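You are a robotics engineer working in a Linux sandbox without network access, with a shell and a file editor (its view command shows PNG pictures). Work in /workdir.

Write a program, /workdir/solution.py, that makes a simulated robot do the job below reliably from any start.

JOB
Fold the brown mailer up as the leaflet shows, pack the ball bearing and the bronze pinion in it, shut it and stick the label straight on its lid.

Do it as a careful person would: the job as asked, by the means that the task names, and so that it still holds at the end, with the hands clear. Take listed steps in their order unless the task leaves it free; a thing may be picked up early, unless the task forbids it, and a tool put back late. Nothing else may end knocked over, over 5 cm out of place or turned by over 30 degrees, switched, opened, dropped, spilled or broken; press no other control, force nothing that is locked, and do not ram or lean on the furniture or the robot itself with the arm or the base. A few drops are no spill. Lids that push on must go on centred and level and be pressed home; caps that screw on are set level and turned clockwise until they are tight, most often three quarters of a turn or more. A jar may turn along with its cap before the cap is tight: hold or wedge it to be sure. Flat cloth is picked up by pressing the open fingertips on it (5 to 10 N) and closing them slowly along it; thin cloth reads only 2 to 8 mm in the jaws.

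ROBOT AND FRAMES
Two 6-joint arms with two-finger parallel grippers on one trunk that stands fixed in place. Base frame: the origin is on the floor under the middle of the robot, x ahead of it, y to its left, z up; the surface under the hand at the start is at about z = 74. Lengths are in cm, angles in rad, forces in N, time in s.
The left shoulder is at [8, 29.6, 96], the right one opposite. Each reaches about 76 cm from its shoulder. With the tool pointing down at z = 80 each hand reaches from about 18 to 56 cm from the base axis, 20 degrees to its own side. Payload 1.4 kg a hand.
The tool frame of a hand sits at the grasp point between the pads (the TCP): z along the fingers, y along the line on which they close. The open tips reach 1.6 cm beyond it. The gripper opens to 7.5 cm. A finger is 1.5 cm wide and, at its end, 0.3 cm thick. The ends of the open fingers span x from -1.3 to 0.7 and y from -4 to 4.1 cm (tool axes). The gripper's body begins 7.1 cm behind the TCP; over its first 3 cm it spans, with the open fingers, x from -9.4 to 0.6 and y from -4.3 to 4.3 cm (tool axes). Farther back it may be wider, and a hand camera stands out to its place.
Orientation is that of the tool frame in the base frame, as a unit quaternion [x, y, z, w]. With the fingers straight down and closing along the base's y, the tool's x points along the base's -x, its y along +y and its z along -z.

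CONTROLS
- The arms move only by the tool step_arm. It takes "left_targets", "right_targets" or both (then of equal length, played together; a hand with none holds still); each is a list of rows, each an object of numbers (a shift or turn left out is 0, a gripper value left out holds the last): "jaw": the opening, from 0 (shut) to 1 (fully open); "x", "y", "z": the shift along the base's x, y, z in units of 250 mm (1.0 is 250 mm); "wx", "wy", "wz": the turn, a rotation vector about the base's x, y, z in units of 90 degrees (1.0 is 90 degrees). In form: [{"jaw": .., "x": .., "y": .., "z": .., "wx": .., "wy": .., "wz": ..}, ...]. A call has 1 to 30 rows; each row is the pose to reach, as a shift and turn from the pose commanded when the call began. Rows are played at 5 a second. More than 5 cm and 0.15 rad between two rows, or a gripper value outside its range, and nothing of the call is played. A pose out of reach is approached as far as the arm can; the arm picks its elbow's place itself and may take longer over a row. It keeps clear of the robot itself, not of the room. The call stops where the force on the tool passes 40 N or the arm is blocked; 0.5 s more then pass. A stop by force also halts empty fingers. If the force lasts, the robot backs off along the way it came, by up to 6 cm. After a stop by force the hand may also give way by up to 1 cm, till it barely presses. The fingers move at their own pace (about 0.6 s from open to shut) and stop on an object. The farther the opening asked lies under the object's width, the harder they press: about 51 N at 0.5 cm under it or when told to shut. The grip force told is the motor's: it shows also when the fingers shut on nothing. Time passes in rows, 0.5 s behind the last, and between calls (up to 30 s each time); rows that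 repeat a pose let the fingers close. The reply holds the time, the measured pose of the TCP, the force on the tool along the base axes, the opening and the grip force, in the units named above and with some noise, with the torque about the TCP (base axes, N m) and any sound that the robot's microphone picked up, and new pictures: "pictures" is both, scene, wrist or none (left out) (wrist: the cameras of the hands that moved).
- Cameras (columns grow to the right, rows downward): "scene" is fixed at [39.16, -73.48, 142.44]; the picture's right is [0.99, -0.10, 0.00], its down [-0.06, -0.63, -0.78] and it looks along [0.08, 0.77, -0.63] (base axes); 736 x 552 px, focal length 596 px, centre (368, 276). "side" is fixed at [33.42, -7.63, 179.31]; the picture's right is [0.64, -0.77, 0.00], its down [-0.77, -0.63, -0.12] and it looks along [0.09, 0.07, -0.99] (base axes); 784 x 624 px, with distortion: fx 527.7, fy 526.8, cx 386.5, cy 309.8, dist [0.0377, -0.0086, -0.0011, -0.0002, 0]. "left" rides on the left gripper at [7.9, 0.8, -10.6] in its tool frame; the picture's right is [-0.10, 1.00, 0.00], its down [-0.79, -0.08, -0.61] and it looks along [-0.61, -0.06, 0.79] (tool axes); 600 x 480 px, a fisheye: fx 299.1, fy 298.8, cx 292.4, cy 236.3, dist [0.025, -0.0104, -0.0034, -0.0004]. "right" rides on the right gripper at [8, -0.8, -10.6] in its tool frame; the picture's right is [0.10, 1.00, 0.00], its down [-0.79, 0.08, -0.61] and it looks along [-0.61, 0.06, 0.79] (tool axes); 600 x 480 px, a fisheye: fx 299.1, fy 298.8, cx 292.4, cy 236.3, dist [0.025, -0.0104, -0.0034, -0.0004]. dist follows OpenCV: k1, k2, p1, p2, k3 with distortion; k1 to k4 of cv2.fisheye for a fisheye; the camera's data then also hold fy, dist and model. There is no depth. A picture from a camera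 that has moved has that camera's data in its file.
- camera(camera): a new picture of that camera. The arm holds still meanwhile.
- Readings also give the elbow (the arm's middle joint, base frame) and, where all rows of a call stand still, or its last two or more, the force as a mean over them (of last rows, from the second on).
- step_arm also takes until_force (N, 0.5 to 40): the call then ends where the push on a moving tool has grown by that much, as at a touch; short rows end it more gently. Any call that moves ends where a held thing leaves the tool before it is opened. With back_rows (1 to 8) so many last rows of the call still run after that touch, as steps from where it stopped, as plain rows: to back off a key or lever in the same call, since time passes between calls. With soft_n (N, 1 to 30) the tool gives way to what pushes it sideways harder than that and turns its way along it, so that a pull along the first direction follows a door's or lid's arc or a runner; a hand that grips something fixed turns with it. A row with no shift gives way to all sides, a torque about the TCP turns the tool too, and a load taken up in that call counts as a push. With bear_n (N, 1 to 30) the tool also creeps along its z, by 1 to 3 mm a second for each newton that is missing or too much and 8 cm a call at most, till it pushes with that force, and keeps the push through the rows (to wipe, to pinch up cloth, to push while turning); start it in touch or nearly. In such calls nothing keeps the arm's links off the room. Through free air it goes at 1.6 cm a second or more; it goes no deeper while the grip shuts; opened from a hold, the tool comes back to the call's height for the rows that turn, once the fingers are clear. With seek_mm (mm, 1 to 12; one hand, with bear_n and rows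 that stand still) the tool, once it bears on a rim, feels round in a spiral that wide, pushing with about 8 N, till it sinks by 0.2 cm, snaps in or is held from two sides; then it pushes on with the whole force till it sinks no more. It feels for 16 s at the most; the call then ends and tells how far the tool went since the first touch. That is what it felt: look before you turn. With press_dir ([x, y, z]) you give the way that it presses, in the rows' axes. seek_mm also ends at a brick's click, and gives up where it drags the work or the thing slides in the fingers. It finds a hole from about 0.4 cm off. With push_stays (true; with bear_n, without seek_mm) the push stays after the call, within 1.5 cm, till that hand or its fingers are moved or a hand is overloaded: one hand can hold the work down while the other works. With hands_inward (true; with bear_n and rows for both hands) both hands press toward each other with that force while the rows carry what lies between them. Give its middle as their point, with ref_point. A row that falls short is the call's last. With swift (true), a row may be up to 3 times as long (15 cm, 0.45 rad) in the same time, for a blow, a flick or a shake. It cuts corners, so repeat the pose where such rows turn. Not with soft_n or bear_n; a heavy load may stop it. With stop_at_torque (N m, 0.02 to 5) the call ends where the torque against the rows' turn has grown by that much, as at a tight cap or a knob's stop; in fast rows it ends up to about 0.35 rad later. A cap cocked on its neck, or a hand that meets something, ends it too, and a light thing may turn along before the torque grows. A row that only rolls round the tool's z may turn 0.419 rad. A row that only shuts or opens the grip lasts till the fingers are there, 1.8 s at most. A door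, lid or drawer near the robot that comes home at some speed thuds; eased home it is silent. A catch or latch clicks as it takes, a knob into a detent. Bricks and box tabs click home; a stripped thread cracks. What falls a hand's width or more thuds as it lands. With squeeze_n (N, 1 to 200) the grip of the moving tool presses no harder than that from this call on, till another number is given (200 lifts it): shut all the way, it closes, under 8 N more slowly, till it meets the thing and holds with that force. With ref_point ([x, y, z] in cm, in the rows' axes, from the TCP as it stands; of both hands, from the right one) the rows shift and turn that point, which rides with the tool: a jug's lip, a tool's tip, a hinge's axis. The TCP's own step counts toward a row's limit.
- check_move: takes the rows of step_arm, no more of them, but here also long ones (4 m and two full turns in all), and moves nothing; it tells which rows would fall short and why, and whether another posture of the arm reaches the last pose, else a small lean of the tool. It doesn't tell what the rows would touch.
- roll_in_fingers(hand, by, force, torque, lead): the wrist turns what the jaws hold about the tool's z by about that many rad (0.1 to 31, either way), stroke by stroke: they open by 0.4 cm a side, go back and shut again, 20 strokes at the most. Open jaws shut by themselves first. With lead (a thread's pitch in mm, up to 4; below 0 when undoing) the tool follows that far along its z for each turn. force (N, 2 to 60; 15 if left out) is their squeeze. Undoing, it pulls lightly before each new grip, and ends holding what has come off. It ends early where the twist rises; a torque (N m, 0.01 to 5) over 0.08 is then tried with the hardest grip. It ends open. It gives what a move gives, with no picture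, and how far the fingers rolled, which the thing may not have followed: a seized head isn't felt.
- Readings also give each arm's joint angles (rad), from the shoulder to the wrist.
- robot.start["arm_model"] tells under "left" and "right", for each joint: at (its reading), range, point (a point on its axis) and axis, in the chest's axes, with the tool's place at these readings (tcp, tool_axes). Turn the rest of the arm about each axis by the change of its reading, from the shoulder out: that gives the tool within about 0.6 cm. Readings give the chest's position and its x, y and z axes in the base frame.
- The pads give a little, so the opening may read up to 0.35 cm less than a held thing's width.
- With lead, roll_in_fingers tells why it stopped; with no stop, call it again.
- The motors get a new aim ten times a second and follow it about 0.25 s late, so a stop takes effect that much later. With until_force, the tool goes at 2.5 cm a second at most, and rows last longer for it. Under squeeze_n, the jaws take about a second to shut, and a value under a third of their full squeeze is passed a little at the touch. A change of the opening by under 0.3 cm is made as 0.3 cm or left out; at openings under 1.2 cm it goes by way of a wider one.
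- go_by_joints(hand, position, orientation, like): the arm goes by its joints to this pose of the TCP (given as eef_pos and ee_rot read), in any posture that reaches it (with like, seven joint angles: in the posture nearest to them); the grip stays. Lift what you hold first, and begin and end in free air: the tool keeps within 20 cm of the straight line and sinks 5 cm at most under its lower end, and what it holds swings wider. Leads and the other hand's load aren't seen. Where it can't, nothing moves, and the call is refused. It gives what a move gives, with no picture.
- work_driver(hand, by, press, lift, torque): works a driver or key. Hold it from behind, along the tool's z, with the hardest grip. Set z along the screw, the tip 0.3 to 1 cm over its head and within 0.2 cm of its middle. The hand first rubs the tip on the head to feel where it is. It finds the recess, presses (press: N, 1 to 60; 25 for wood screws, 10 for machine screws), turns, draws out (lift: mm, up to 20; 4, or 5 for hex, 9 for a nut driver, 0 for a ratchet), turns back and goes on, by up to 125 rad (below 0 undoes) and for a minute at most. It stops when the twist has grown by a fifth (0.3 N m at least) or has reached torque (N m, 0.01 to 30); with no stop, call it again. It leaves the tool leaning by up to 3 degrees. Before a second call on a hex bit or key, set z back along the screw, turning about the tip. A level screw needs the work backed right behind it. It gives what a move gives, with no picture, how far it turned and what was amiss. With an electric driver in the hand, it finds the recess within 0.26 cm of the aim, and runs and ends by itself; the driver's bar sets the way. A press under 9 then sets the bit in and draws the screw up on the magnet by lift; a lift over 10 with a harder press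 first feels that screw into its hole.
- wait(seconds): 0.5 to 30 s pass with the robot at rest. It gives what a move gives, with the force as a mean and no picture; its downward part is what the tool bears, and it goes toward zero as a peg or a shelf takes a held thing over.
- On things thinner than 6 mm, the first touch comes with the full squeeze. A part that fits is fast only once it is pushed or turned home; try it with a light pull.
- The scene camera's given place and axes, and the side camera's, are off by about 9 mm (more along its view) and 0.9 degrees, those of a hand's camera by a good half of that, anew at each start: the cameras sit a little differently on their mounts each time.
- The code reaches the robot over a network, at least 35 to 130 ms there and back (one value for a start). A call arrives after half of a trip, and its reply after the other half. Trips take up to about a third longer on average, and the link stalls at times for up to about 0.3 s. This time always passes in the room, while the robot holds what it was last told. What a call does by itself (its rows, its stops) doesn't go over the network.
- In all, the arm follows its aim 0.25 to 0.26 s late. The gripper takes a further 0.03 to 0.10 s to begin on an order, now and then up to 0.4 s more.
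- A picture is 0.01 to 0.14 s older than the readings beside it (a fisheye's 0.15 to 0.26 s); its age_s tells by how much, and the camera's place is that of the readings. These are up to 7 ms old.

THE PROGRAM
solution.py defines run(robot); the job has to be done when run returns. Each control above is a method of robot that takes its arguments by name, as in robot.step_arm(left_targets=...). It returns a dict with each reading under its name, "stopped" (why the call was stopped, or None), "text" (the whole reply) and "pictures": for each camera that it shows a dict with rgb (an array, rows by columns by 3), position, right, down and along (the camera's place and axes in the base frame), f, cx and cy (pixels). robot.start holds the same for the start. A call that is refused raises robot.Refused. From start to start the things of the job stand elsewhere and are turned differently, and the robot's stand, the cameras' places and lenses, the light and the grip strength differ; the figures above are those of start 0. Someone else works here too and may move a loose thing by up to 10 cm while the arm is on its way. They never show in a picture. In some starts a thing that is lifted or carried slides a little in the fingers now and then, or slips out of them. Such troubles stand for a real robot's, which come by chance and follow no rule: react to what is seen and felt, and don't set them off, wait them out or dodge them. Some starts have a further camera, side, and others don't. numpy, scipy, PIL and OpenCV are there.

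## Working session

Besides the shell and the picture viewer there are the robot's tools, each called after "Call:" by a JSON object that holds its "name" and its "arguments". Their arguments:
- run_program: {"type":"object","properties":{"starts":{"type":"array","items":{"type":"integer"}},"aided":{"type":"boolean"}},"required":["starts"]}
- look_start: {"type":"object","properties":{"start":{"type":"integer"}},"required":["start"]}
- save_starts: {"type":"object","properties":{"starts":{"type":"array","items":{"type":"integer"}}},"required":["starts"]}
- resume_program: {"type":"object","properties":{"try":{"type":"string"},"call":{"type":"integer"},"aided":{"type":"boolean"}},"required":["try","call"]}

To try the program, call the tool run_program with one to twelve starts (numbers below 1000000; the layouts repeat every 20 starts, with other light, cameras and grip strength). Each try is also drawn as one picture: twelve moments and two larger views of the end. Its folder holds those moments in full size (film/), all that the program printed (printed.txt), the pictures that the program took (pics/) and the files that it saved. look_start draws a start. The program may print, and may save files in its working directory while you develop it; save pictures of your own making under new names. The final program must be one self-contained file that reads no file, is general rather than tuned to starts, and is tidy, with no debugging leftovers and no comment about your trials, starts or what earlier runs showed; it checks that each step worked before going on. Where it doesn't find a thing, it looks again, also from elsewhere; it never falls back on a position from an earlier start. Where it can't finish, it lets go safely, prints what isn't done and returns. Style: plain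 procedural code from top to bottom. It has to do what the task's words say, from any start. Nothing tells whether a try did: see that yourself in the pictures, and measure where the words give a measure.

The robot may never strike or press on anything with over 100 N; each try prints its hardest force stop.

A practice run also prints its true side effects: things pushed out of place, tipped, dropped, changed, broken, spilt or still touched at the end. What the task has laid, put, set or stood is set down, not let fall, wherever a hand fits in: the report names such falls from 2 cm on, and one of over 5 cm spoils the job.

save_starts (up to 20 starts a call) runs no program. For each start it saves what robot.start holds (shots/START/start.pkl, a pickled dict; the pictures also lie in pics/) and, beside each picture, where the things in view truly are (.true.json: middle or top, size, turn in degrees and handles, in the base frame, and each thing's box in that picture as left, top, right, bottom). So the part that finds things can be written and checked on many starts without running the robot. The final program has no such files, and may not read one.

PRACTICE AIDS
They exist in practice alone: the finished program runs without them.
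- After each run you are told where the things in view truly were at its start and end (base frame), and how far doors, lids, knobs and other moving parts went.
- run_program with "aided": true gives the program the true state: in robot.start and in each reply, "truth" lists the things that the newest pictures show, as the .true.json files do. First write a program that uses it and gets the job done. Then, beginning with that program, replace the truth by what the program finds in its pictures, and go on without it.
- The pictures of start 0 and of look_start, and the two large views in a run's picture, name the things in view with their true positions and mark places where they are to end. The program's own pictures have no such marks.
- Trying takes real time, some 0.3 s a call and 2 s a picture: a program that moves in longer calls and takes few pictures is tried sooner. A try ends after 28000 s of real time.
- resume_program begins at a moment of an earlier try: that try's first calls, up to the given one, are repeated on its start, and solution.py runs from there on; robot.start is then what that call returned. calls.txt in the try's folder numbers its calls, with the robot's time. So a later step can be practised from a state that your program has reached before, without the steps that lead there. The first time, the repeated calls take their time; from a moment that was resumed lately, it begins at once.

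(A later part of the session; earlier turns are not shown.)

View /workdir/my/packed101.png

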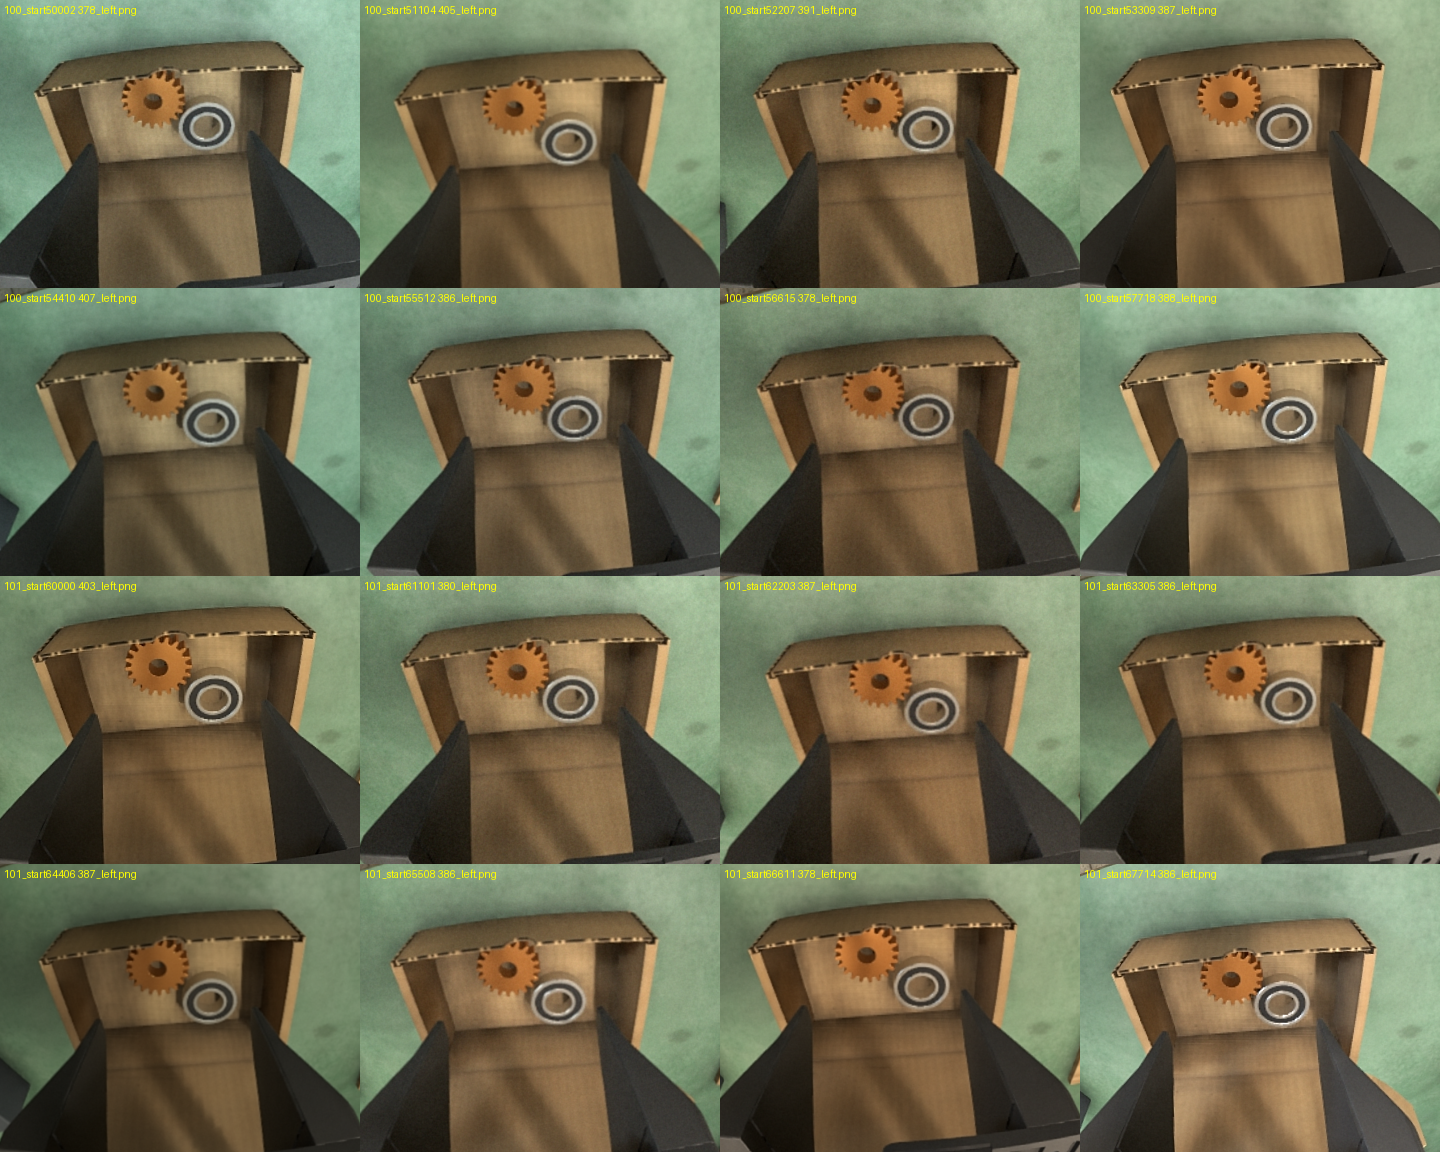

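View /workdir/my/ends101.png

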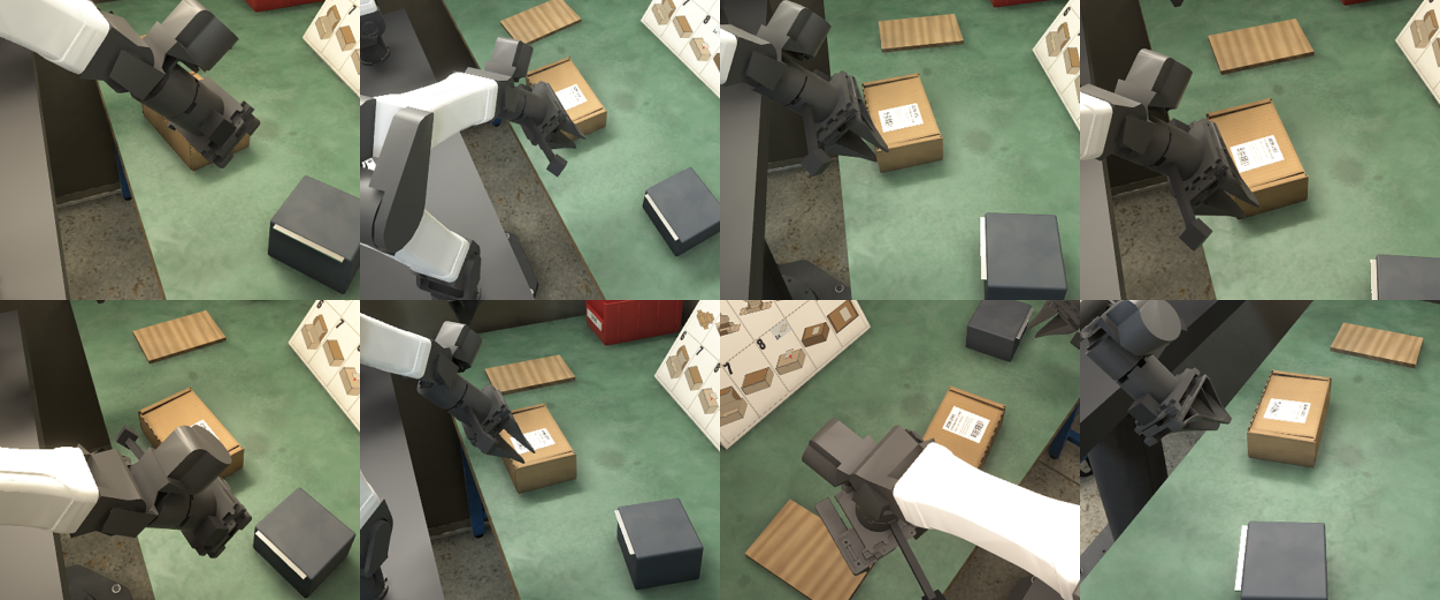

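Call:
{"name": "run_program", "arguments": {"starts": [70013,71116,72217,73319]}}

```text
start 70013: the program ran to its end; ended at 681 s after 469 calls; force stops 0; side effects: none; picture: runs/102_start70013/film.png
truly, at the start (base frame, cm): brown mailer middle [42.6, 0.7, 74.1], turned -76.0 degrees; ball bearing middle [45.3, 34.1, 76.0], turned -91.0 degrees; brown mailer inside top [43.0, 0.8, 74.3], turned -76.0 degrees; bronze pinion middle [55.3, 34.0, 76.0], turned -91.0 degrees; label middle [43.4, -33.5, 81.5], turned -83.0 degrees; brown mailer left front ear middle [31.2, 9.8, 74.1], turned to -0.0 degrees (shut 90.0, open 0.0); label feeder middle [47.8, -32.9, 77.7], turned -83.0 degrees; brown mailer left wall top middle [38.7, 16.0, 74.1], turned to 0.0 degrees (shut 90.0, open 0.0); brown mailer left inner wall middle [37.9, 19.2, 74.1], turned to 0.0 degrees (shut 90.0, open 0.0); brown mailer left outer wall middle [39.6, 12.7, 74.1], turned to -0.0 degrees (shut 90.0, open 0.0); brown mailer front wall middle [34.0, -1.5, 74.1], turned to 0.0 degrees (shut 90.0, open 0.0); brown mailer left back ear middle [48.3, 14.1, 74.1], turned to 0.0 degrees (shut 90.0, open 0.0); brown mailer back wall middle [51.3, 2.9, 74.1], turned to -0.0 degrees (shut 90.0, open 0.0); brown mailer left lid wing middle [57.3, 15.2, 74.1], turned to 0.0 degrees (shut 90.0, open 0.0); parts board middle [50.3, 34.0, 74.6], turned -91.0 degrees; brown mailer right front ear middle [36.9, -12.7, 74.1], turned to -0.0 degrees (shut 90.0, open 0.0)
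truly, at the end (base frame, cm): brown mailer middle [42.8, 0.2, 74.1], turned -78.0 degrees; brown mailer inside top [43.2, 0.3, 74.3], turned -78.0 degrees; label middle [43.0, -2.0, 80.2], turned -78.0 degrees; brown mailer right wall top middle [44.7, -8.6, 80.3], turned to 89.8 degrees (shut 90.0, open 0.0); brown mailer right front ear middle [41.4, -9.3, 77.1], turned to 89.5 degrees (shut 90.0, open 0.0); brown mailer right outer wall middle [44.8, -8.9, 77.2], turned to 89.5 degrees (shut 90.0, open 0.0); brown mailer right lid wing middle [44.5, -7.7, 77.8], turned to 92.4 degrees (shut 90.0, open 0.0); brown mailer right inner wall middle [44.6, -8.2, 77.3], turned to 89.5 degrees (shut 90.0, open 0.0); label feeder middle [47.8, -32.9, 77.7], turned -83.0 degrees; brown mailer lid middle [42.8, 0.2, 80.0], turned to 91.1 degrees (shut 90.0, open 0.0); brown mailer front wall middle [37.0, -1.0, 77.2], turned to 89.2 degrees (shut 90.0, open 0.0); brown mailer tuck flap middle [37.3, -1.0, 77.1], turned to 88.5 degrees (shut 90.0, open 0.0); parts board middle [50.3, 34.0, 74.6], turned -90.0 degrees; brown mailer left wall top middle [40.8, 9.1, 80.2], turned to 93.3 degrees (shut 90.0, open 0.0); brown mailer left outer wall middle [40.8, 9.4, 77.2], turned to 89.6 degrees (shut 90.0, open 0.0); brown mailer back wall middle [48.5, 1.5, 77.2], turned to 91.2 degrees (shut 90.0, open 0.0)
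truly, parts that move: brown mailer left front ear turns from 90 (shut) to 0 (open) degrees: -0 at the start, -77.9 to 162.9 on the way, 89.5 at the end; brown mailer left wall top turns from 90 (shut) to 0 (open) degrees: 0 at the start, 0 to 98 on the way, 93.3 at the end; brown mailer left inner wall turns from 90 (shut) to 0 (open) degrees: 0 at the start, 0 to 108.5 on the way, 86.1 at the end; brown mailer left outer wall turns from 90 (shut) to 0 (open) degrees: -0 at the start, -0 to 90.4 on the way, 89.6 at the end; brown mailer front wall turns from 90 (shut) to 0 (open) degrees: 0 at the start, 0 to 161.2 on the way, 89.2 at the end; brown mailer left back ear turns from 90 (shut) to 0 (open) degrees: 0 at the start, -27.2 to 165.8 on the way, 89.6 at the end; brown mailer back wall turns from 90 (shut) to 0 (open) degrees: -0 at the start, -0 to 149 on the way, 91.2 at the end; brown mailer left lid wing turns from 90 (shut) to 0 (open) degrees: 0 at the start, -0.4 to 172 on the way, 92.3 at the end

start 71116: the program ran to its end; ended at 646 s after 445 calls; force stops 0; side effects: none; picture: runs/102_start71116/film.png
truly, at the start (base frame, cm): brown mailer middle [42.6, 3.3, 74.1], turned -94.0 degrees; ball bearing middle [45.0, 33.8, 76.0], turned -92.0 degrees; brown mailer inside top [43.0, 3.3, 74.3], turned -94.0 degrees; bronze pinion middle [55.0, 33.5, 76.0], turned -92.0 degrees; label middle [47.9, -30.0, 81.5], turned -58.0 degrees; brown mailer right front ear middle [33.0, -7.7, 74.1], turned to -0.0 degrees (shut 90.0, open 0.0); brown mailer left inner wall middle [43.9, 22.4, 74.1], turned to 0.0 degrees (shut 90.0, open 0.0); brown mailer left wall top middle [43.7, 19.0, 74.1], turned to 0.0 degrees (shut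 90.0, open 0.0); brown mailer left front ear middle [34.6, 15.5, 74.1], turned to -0.0 degrees (shut 90.0, open 0.0); brown mailer left outer wall middle [43.4, 15.7, 74.1], turned to -0.0 degrees (shut 90.0, open 0.0); brown mailer front wall middle [33.7, 3.9, 74.1], turned to 0.0 degrees (shut 90.0, open 0.0); brown mailer right outer wall middle [41.8, -9.1, 74.1], turned to -0.0 degrees (shut 90.0, open 0.0); brown mailer right wall top middle [41.5, -12.5, 74.1], turned to 0.0 degrees (shut 90.0, open 0.0); parts board middle [50.0, 33.7, 74.6], turned -92.0 degrees; brown mailer left back ear middle [52.2, 14.3, 74.1], turned to 0.0 degrees (shut 90.0, open 0.0); brown mailer right inner wall middle [41.3, -15.8, 74.1], turned to 0.0 degrees (shut 90.0, open 0.0)
truly, at the end (base frame, cm): brown mailer middle [42.5, 1.1, 74.1], turned -79.0 degrees; brown mailer inside top [42.9, 1.2, 74.3], turned -79.0 degrees; label middle [42.5, -1.1, 80.2], turned -77.0 degrees; brown mailer right wall top middle [44.3, -7.7, 80.3], turned to 89.6 degrees (shut 90.0, open 0.0); brown mailer right front ear middle [41.0, -8.4, 77.1], turned to 89.5 degrees (shut 90.0, open 0.0); brown mailer right outer wall middle [44.3, -8.0, 77.2], turned to 89.5 degrees (shut 90.0, open 0.0); brown mailer right lid wing middle [44.1, -6.8, 77.8], turned to 92.4 degrees (shut 90.0, open 0.0); brown mailer right inner wall middle [44.2, -7.3, 77.3], turned to 89.8 degrees (shut 90.0, open 0.0); label feeder middle [51.7, -27.7, 77.7], turned -58.0 degrees; brown mailer lid middle [42.5, 1.1, 80.0], turned to 91.1 degrees (shut 90.0, open 0.0); brown mailer front wall middle [36.7, -0.1, 77.2], turned to 89.2 degrees (shut 90.0, open 0.0); brown mailer tuck flap middle [37.0, 0.0, 77.1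], turned to 88.5 degrees (shut 90.0, open 0.0); parts board middle [50.0, 33.7, 74.6], turned -92.0 degrees; brown mailer left wall top middle [40.7, 10.0, 80.2], turned to 93.1 degrees (shut 90.0, open 0.0); brown mailer left outer wall middle [40.6, 10.3, 77.2], turned to 89.6 degrees (shut 90.0, open 0.0); brown mailer left inner wall middle [40.8, 9.6, 77.2], turned to 86.2 degrees (shut 90.0, open 0.0)
truly, parts that move: brown mailer right front ear turns from 90 (shut) to 0 (open) degrees: -0 at the start, -62.8 to 162.9 on the way, 89.5 at the end; brown mailer left inner wall turns from 90 (shut) to 0 (open) degrees: 0 at the start, 0 to 109.3 on the way, 86.2 at the end; brown mailer left wall top turns from 90 (shut) to 0 (open) degrees: 0 at the start, 0 to 98.2 on the way, 93.1 at the end; brown mailer left front ear turns from 90 (shut) to 0 (open) degrees: -0 at the start, -62.8 to 162.7 on the way, 89.5 at the end; brown mailer left outer wall turns from 90 (shut) to 0 (open) degrees: -0 at the start, -0 to 90.4 on the way, 89.6 at the end; brown mailer front wall turns from 90 (shut) to 0 (open) degrees: 0 at the start, 0 to 157.5 on the way, 89.2 at the end; brown mailer right outer wall turns from 90 (shut) to 0 (open) degrees: -0 at the start, -0.2 to 90.4 on the way, 89.5 at the end; brown mailer right wall top turns from 90 (shut) to 0 (open) degrees: 0 at the start, -0.2 to 99 on the way, 89.6 at the end

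start 72217: the program ran to its end; ended at 647 s after 453 calls; force stops 0; side effects: none; picture: runs/102_start72217/film.png
truly, at the start (base frame, cm): brown mailer middle [43.4, 2.4, 74.1], turned -102.0 degrees; ball bearing middle [45.8, 34.9, 76.0], turned -87.0 degrees; brown mailer inside top [43.8, 2.3, 74.3], turned -102.0 degrees; bronze pinion middle [55.8, 35.4, 76.0], turned -87.0 degrees; label middle [48.4, -31.7, 81.5], turned -84.0 degrees; brown mailer right front ear middle [32.3, -7.1, 74.1], turned to -0.0 degrees (shut 90.0, open 0.0); brown mailer right outer wall middle [40.8, -9.8, 74.1], turned to -0.0 degrees (shut 90.0, open 0.0); brown mailer front wall middle [34.7, 4.2, 74.1], turned to 0.0 degrees (shut 90.0, open 0.0); brown mailer right wall top middle [40.1, -13.1, 74.1], turned to 0.0 degrees (shut 90.0, open 0.0); brown mailer right inner wall middle [39.4, -16.3, 74.1], turned to 0.0 degrees (shut 90.0, open 0.0); brown mailer left front ear middle [37.2, 15.6, 74.1], turned to -0.0 degrees (shut 90.0, open 0.0); brown mailer right back ear middle [49.6, -10.8, 74.1], turned to 0.0 degrees (shut 90.0, open 0.0); brown mailer left inner wall middle [47.4, 21.1, 74.1], turned to 0.0 degrees (shut 90.0, open 0.0); brown mailer left wall top middle [46.7, 17.8, 74.1], turned to 0.0 degrees (shut 90.0, open 0.0); brown mailer left outer wall middle [46.0, 14.5, 74.1], turned to -0.0 degrees (shut 90.0, open 0.0); brown mailer back wall middle [52.1, 0.5, 74.1], turned to -0.0 degrees (shut 90.0, open 0.0)
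truly, at the end (base frame, cm): brown mailer middle [43.3, 1.6, 74.1], turned -77.0 degrees; brown mailer inside top [43.7, 1.7, 74.3], turned -77.0 degrees; label middle [43.5, -0.7, 80.2], turned -77.0 degrees; brown mailer right wall top middle [45.3, -7.2, 80.3], turned to 89.1 degrees (shut 90.0, open 0.0); brown mailer right front ear middle [42.1, -7.9, 77.1], turned to 89.5 degrees (shut 90.0, open 0.0); brown mailer right outer wall middle [45.4, -7.5, 77.2], turned to 89.5 degrees (shut 90.0, open 0.0); brown mailer right lid wing middle [45.1, -6.3, 77.8], turned to 91.2 degrees (shut 90.0, open 0.0); brown mailer right inner wall middle [45.2, -6.8, 77.3], turned to 90.2 degrees (shut 90.0, open 0.0); label feeder middle [52.9, -31.2, 77.7], turned -84.0 degrees; brown mailer lid middle [43.3, 1.6, 80.0], turned to 91.1 degrees (shut 90.0, open 0.0); brown mailer front wall middle [37.5, 0.3, 77.2], turned to 89.2 degrees (shut 90.0, open 0.0); brown mailer tuck flap middle [37.8, 0.3, 77.1], turned to 88.5 degrees (shut 90.0, open 0.0); brown mailer left wall top middle [41.2, 10.4, 80.2], turned to 93.4 degrees (shut 90.0, open 0.0); parts board middle [50.8, 35.1, 74.6], turned -87.0 degrees; brown mailer left outer wall middle [41.2, 10.7, 77.2], turned to 89.6 degrees (shut 90.0, open 0.0); brown mailer back wall middle [49.0, 2.9, 77.2], turned to 91.2 degrees (shut 90.0, open 0.0)
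truly, parts that move: brown mailer right front ear turns from 90 (shut) to 0 (open) degrees: -0 at the start, -74.5 to 162 on the way, 89.5 at the end; brown mailer right outer wall turns from 90 (shut) to 0 (open) degrees: -0 at the start, -0.1 to 90.4 on the way, 89.5 at the end; brown mailer front wall turns from 90 (shut) to 0 (open) degrees: 0 at the start, 0 to 160.4 on the way, 89.2 at the end; brown mailer right wall top turns from 90 (shut) to 0 (open) degrees: 0 at the start, -0.2 to 98.7 on the way, 89.1 at the end; brown mailer right inner wall turns from 90 (shut) to 0 (open) degrees: 0 at the start, 0 to 106.5 on the way, 90.2 at the end; brown mailer left front ear turns from 90 (shut) to 0 (open) degrees: -0 at the start, -74.5 to 162.6 on the way, 89.5 at the end; brown mailer right back ear turns from 90 (shut) to 0 (open) degrees: 0 at the start, -28.4 to 165.5 on the way, 89.5 at the end; brown mailer left inner wall turns from 90 (shut) to 0 (open) degrees: 0 at the start, 0 to 108.7 on the way, 85.9 at the end

start 73319: the program ran to its end; ended at 678 s after 453 calls; force stops 0; side effects: none; picture: runs/102_start73319/film.png
truly, at the start (base frame, cm): brown mailer middle [42.7, 4.2, 74.1], turned -98.0 degrees; ball bearing middle [44.7, 35.4, 76.0], turned -88.0 degrees; brown mailer inside top [43.1, 4.1, 74.3], turned -98.0 degrees; bronze pinion middle [54.7, 35.8, 76.0], turned -88.0 degrees; label middle [48.0, -33.5, 81.5], turned -74.0 degrees; brown mailer right front ear middle [32.4, -6.0, 74.1], turned to -0.0 degrees (shut 90.0, open 0.0); brown mailer left front ear middle [35.6, 16.9, 74.1], turned to -0.0 degrees (shut 90.0, open 0.0); brown mailer left inner wall middle [45.4, 23.1, 74.1],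 turned to 0.0 degrees (shut 90.0, open 0.0); brown mailer left wall top middle [45.0, 19.8, 74.1], turned to 0.0 degrees (shut 90.0, open 0.0); brown mailer front wall middle [33.9, 5.5, 74.1], turned to 0.0 degrees (shut 90.0, open 0.0); brown mailer left outer wall middle [44.5, 16.5, 74.1], turned to -0.0 degrees (shut 90.0, open 0.0); brown mailer right outer wall middle [41.0, -8.1, 74.1], turned to -0.0 degrees (shut 90.0, open 0.0); brown mailer right wall top middle [40.5, -11.4, 74.1], turned to 0.0 degrees (shut 90.0, open 0.0); brown mailer right inner wall middle [40.0, -14.7, 74.1], turned to 0.0 degrees (shut 90.0, open 0.0); parts board middle [49.7, 35.6, 74.6], turned -88.0 degrees; brown mailer left back ear middle [53.1, 14.5, 74.1], turned to 0.0 degrees (shut 90.0, open 0.0)
truly, at the end (base frame, cm): brown mailer middle [42.6, 1.0, 74.1], turned -77.0 degrees; brown mailer inside top [43.0, 1.1, 74.3], turned -77.0 degrees; label middle [42.6, -1.3, 80.2], turned -78.0 degrees; brown mailer right wall top middle [44.6, -7.8, 80.3], turned to 89.6 degrees (shut 90.0, open 0.0); brown mailer right front ear middle [41.4, -8.5, 77.1], turned to 89.5 degrees (shut 90.0, open 0.0); brown mailer right outer wall middle [44.7, -8.1, 77.2], turned to 89.5 degrees (shut 90.0, open 0.0); brown mailer right lid wing middle [44.4, -6.9, 77.8], turned to 92.6 degrees (shut 90.0, open 0.0); brown mailer right inner wall middle [44.5, -7.4, 77.3], turned to 89.7 degrees (shut 90.0, open 0.0); label feeder middle [52.3, -32.2, 77.7], turned -74.0 degrees; brown mailer lid middle [42.6, 1.0, 80.0], turned to 91.1 degrees (shut 90.0, open 0.0); brown mailer front wall middle [36.8, -0.3, 77.2], turned to 89.2 degrees (shut 90.0, open 0.0); brown mailer tuck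 flap middle [37.1, -0.2, 77.1], turned to 88.5 degrees (shut 90.0, open 0.0); parts board middle [49.7, 35.6, 74.6], turned -87.0 degrees; brown mailer left wall top middle [40.6, 9.8, 80.2], turned to 92.5 degrees (shut 90.0, open 0.0); brown mailer left outer wall middle [40.5, 10.2, 77.2], turned to 89.6 degrees (shut 90.0, open 0.0); brown mailer back wall middle [48.3, 2.3, 77.2], turned to 91.2 degrees (shut 90.0, open 0.0)
truly, parts that move: brown mailer right front ear turns from 90 (shut) to 0 (open) degrees: -0 at the start, -78.2 to 162 on the way, 89.5 at the end; brown mailer left front ear turns from 90 (shut) to 0 (open) degrees: -0 at the start, -78.2 to 163.9 on the way, 89.5 at the end; brown mailer left inner wall turns from 90 (shut) to 0 (open) degrees: 0 at the start, -0.1 to 110.4 on the way, 86.8 at the end; brown mailer left wall top turns from 90 (shut) to 0 (open) degrees: 0 at the start, 0 to 98.9 on the way, 92.5 at the end; brown mailer front wall turns from 90 (shut) to 0 (open) degrees: 0 at the start, 0 to 161.3 on the way, 89.2 at the end; brown mailer left outer wall turns from 90 (shut) to 0 (open) degrees: -0 at the start, -0 to 90.4 on the way, 89.6 at the end; brown mailer right outer wall turns from 90 (shut) to 0 (open) degrees: -0 at the start, -0.2 to 90.4 on the way, 89.5 at the end; brown mailer right wall top turns from 90 (shut) to 0 (open) degrees: 0 at the start, -0.2 to 98.9 on the way, 89.6 at the end
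```

```bash
cd /workdir; python3 - <<'E'
import glob,os
from PIL import Image, ImageDraw
fs=sorted(glob.glob('runs/100_start54410/pics/*scene.png'))
print([os.path.basename(f)[:3] for f in fs])
E
awk 'NR>=170 && NR<=275' runs/100_start54410/calls.txt | awk '{printf "%s:%s%s ", $1,$2,substr($4,1,1)}'
```

```text
['000', '002', '121', '125', '134', '147', '161', '180', '188', '203', '224', '245', '264', '274', '282', '298', '304', '311', '321', '329', '343', '353', '361', '380', '389', '408', '422', '431', '441', '455', '466', '480', '503']
170:284.1s 171:290.0s 172:292.2s 173:292.4c 174:292.5c 175:292.7c 176:292.8c 177:297.4s 178:299.2s 179:300.5s 180:302.7s 181:305.5s 182:308.6s 183:311.9s 184:315.2s 185:319.7s 186:321.7s 187:324.1s 188:325.7s 189:326.9s 190:328.6s 191:330.7s 192:330.8c 193:331.0c 194:331.1c 195:331.3c 196:336.2s 197:338.1s 198:339.4s 199:343.4s 200:346.5s 201:349.6s 202:352.9s 203:356.2s 204:360.6s 205:362.7s 206:364.9s 207:367.1s 208:368.4s 209:370.0s 210:372.0s 211:372.2c 212:372.3c 213:372.5c 214:372.6c 215:377.4s 216:379.5s 217:380.7s 218:385.4s 219:387.2s 220:389.9s 221:390.7s 222:392.0s 223:393.8s 224:395.9s 225:400.1s 226:402.2s 227:403.6s 228:405.4s 229:405.5c 230:405.7c 231:405.8c 232:406.0c 233:407.0s 234:409.5s 235:410.5s 236:411.8s 237:415.4s 238:416.5s 239:416.6c 240:416.8c 241:416.9c 242:417.1c 243:421.6s 244:425.1s 245:426.9s 246:428.6s 247:428.7c 248:428.8c 249:429.0c 250:429.1c 251:430.6s 252:432.7s 253:433.6s 254:435.1s 255:436.1s 256:437.0s 257:438.1s 258:439.9s 259:441.5s 260:443.1s 261:444.8s 262:445.6s 263:445.7c 264:445.9c 265:446.1c 266:446.2c 267:448.5s 268:450.3s 269:450.5c 270:450.6c 271:450.8c 272:450.9c 273:452.6s 274:453.9s 275:455.7s 
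```

```bash
cd /workdir; for d in runs/102_*; do cat $d/printed.txt; cmp $d/solution.py solution.py; done; cp solution.py my/solution_final_102.py; python3 - <<'E'
import glob,os
from PIL import Image, ImageDraw
ds=sorted(glob.glob('runs/102_*'))
W,H=360,288
im=Image.new('RGB',(W*4,H*3))
for i,d in enumerate(ds):
    fs=sorted(glob.glob(d+'/pics/*.png'))
    names=[os.path.basename(f) for f in fs]
    c=[j for j in range(1,len(fs)-1) if 'left' in names[j] and 'scene' in names[j+1]]
    a=Image.open(fs[c[-1]]).convert('RGB').crop((120,60,480,348))
    ImageDraw.Draw(a).text((4,4),d[5:],fill=(255,255,0))
    im.paste(a,(i*W,0))
    a=Image.open([f for f in fs if 'left' in f][-1]).convert('RGB').resize((W,H))
    im.paste(a,(i*W,H))
for i,n in enumerate(('188','203','224','245')):
    a=Image.open(f'runs/100_start54410/pics/{n}_scene.png').convert('RGB').crop((60,110,540,494)).resize((W,H))
    ImageDraw.Draw(a).text((4,4),'54410 '+n,fill=(255,255,0))
    im.paste(a,(i*W,2*H))
im.save('my/check102.png')
E
grep -n -i "run 0\|start [0-9]\|trial\|debug\|TODO" solution.py | head
```

```text
(no output)
```

View /workdir/my/check102.png

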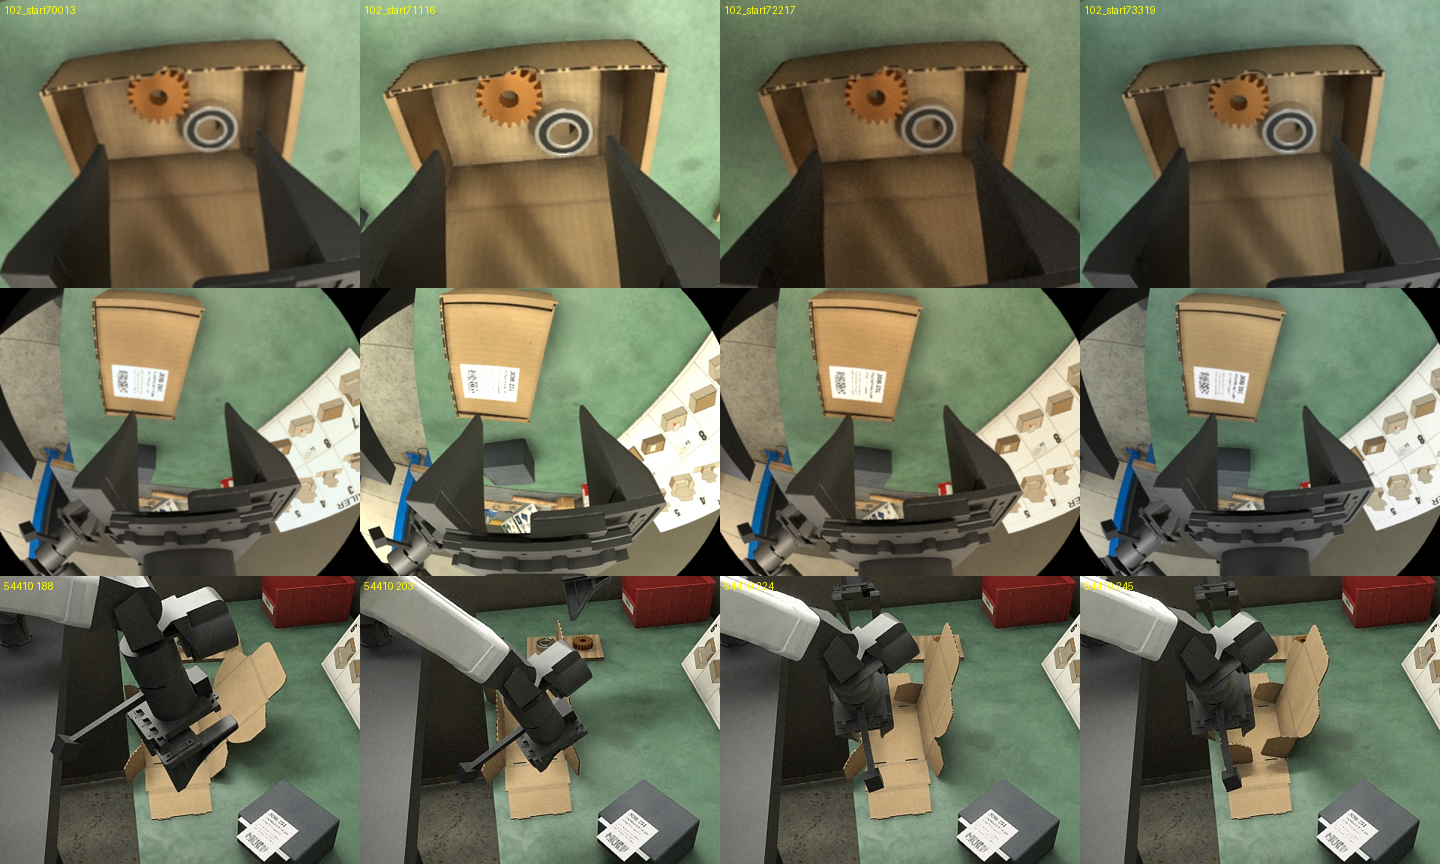

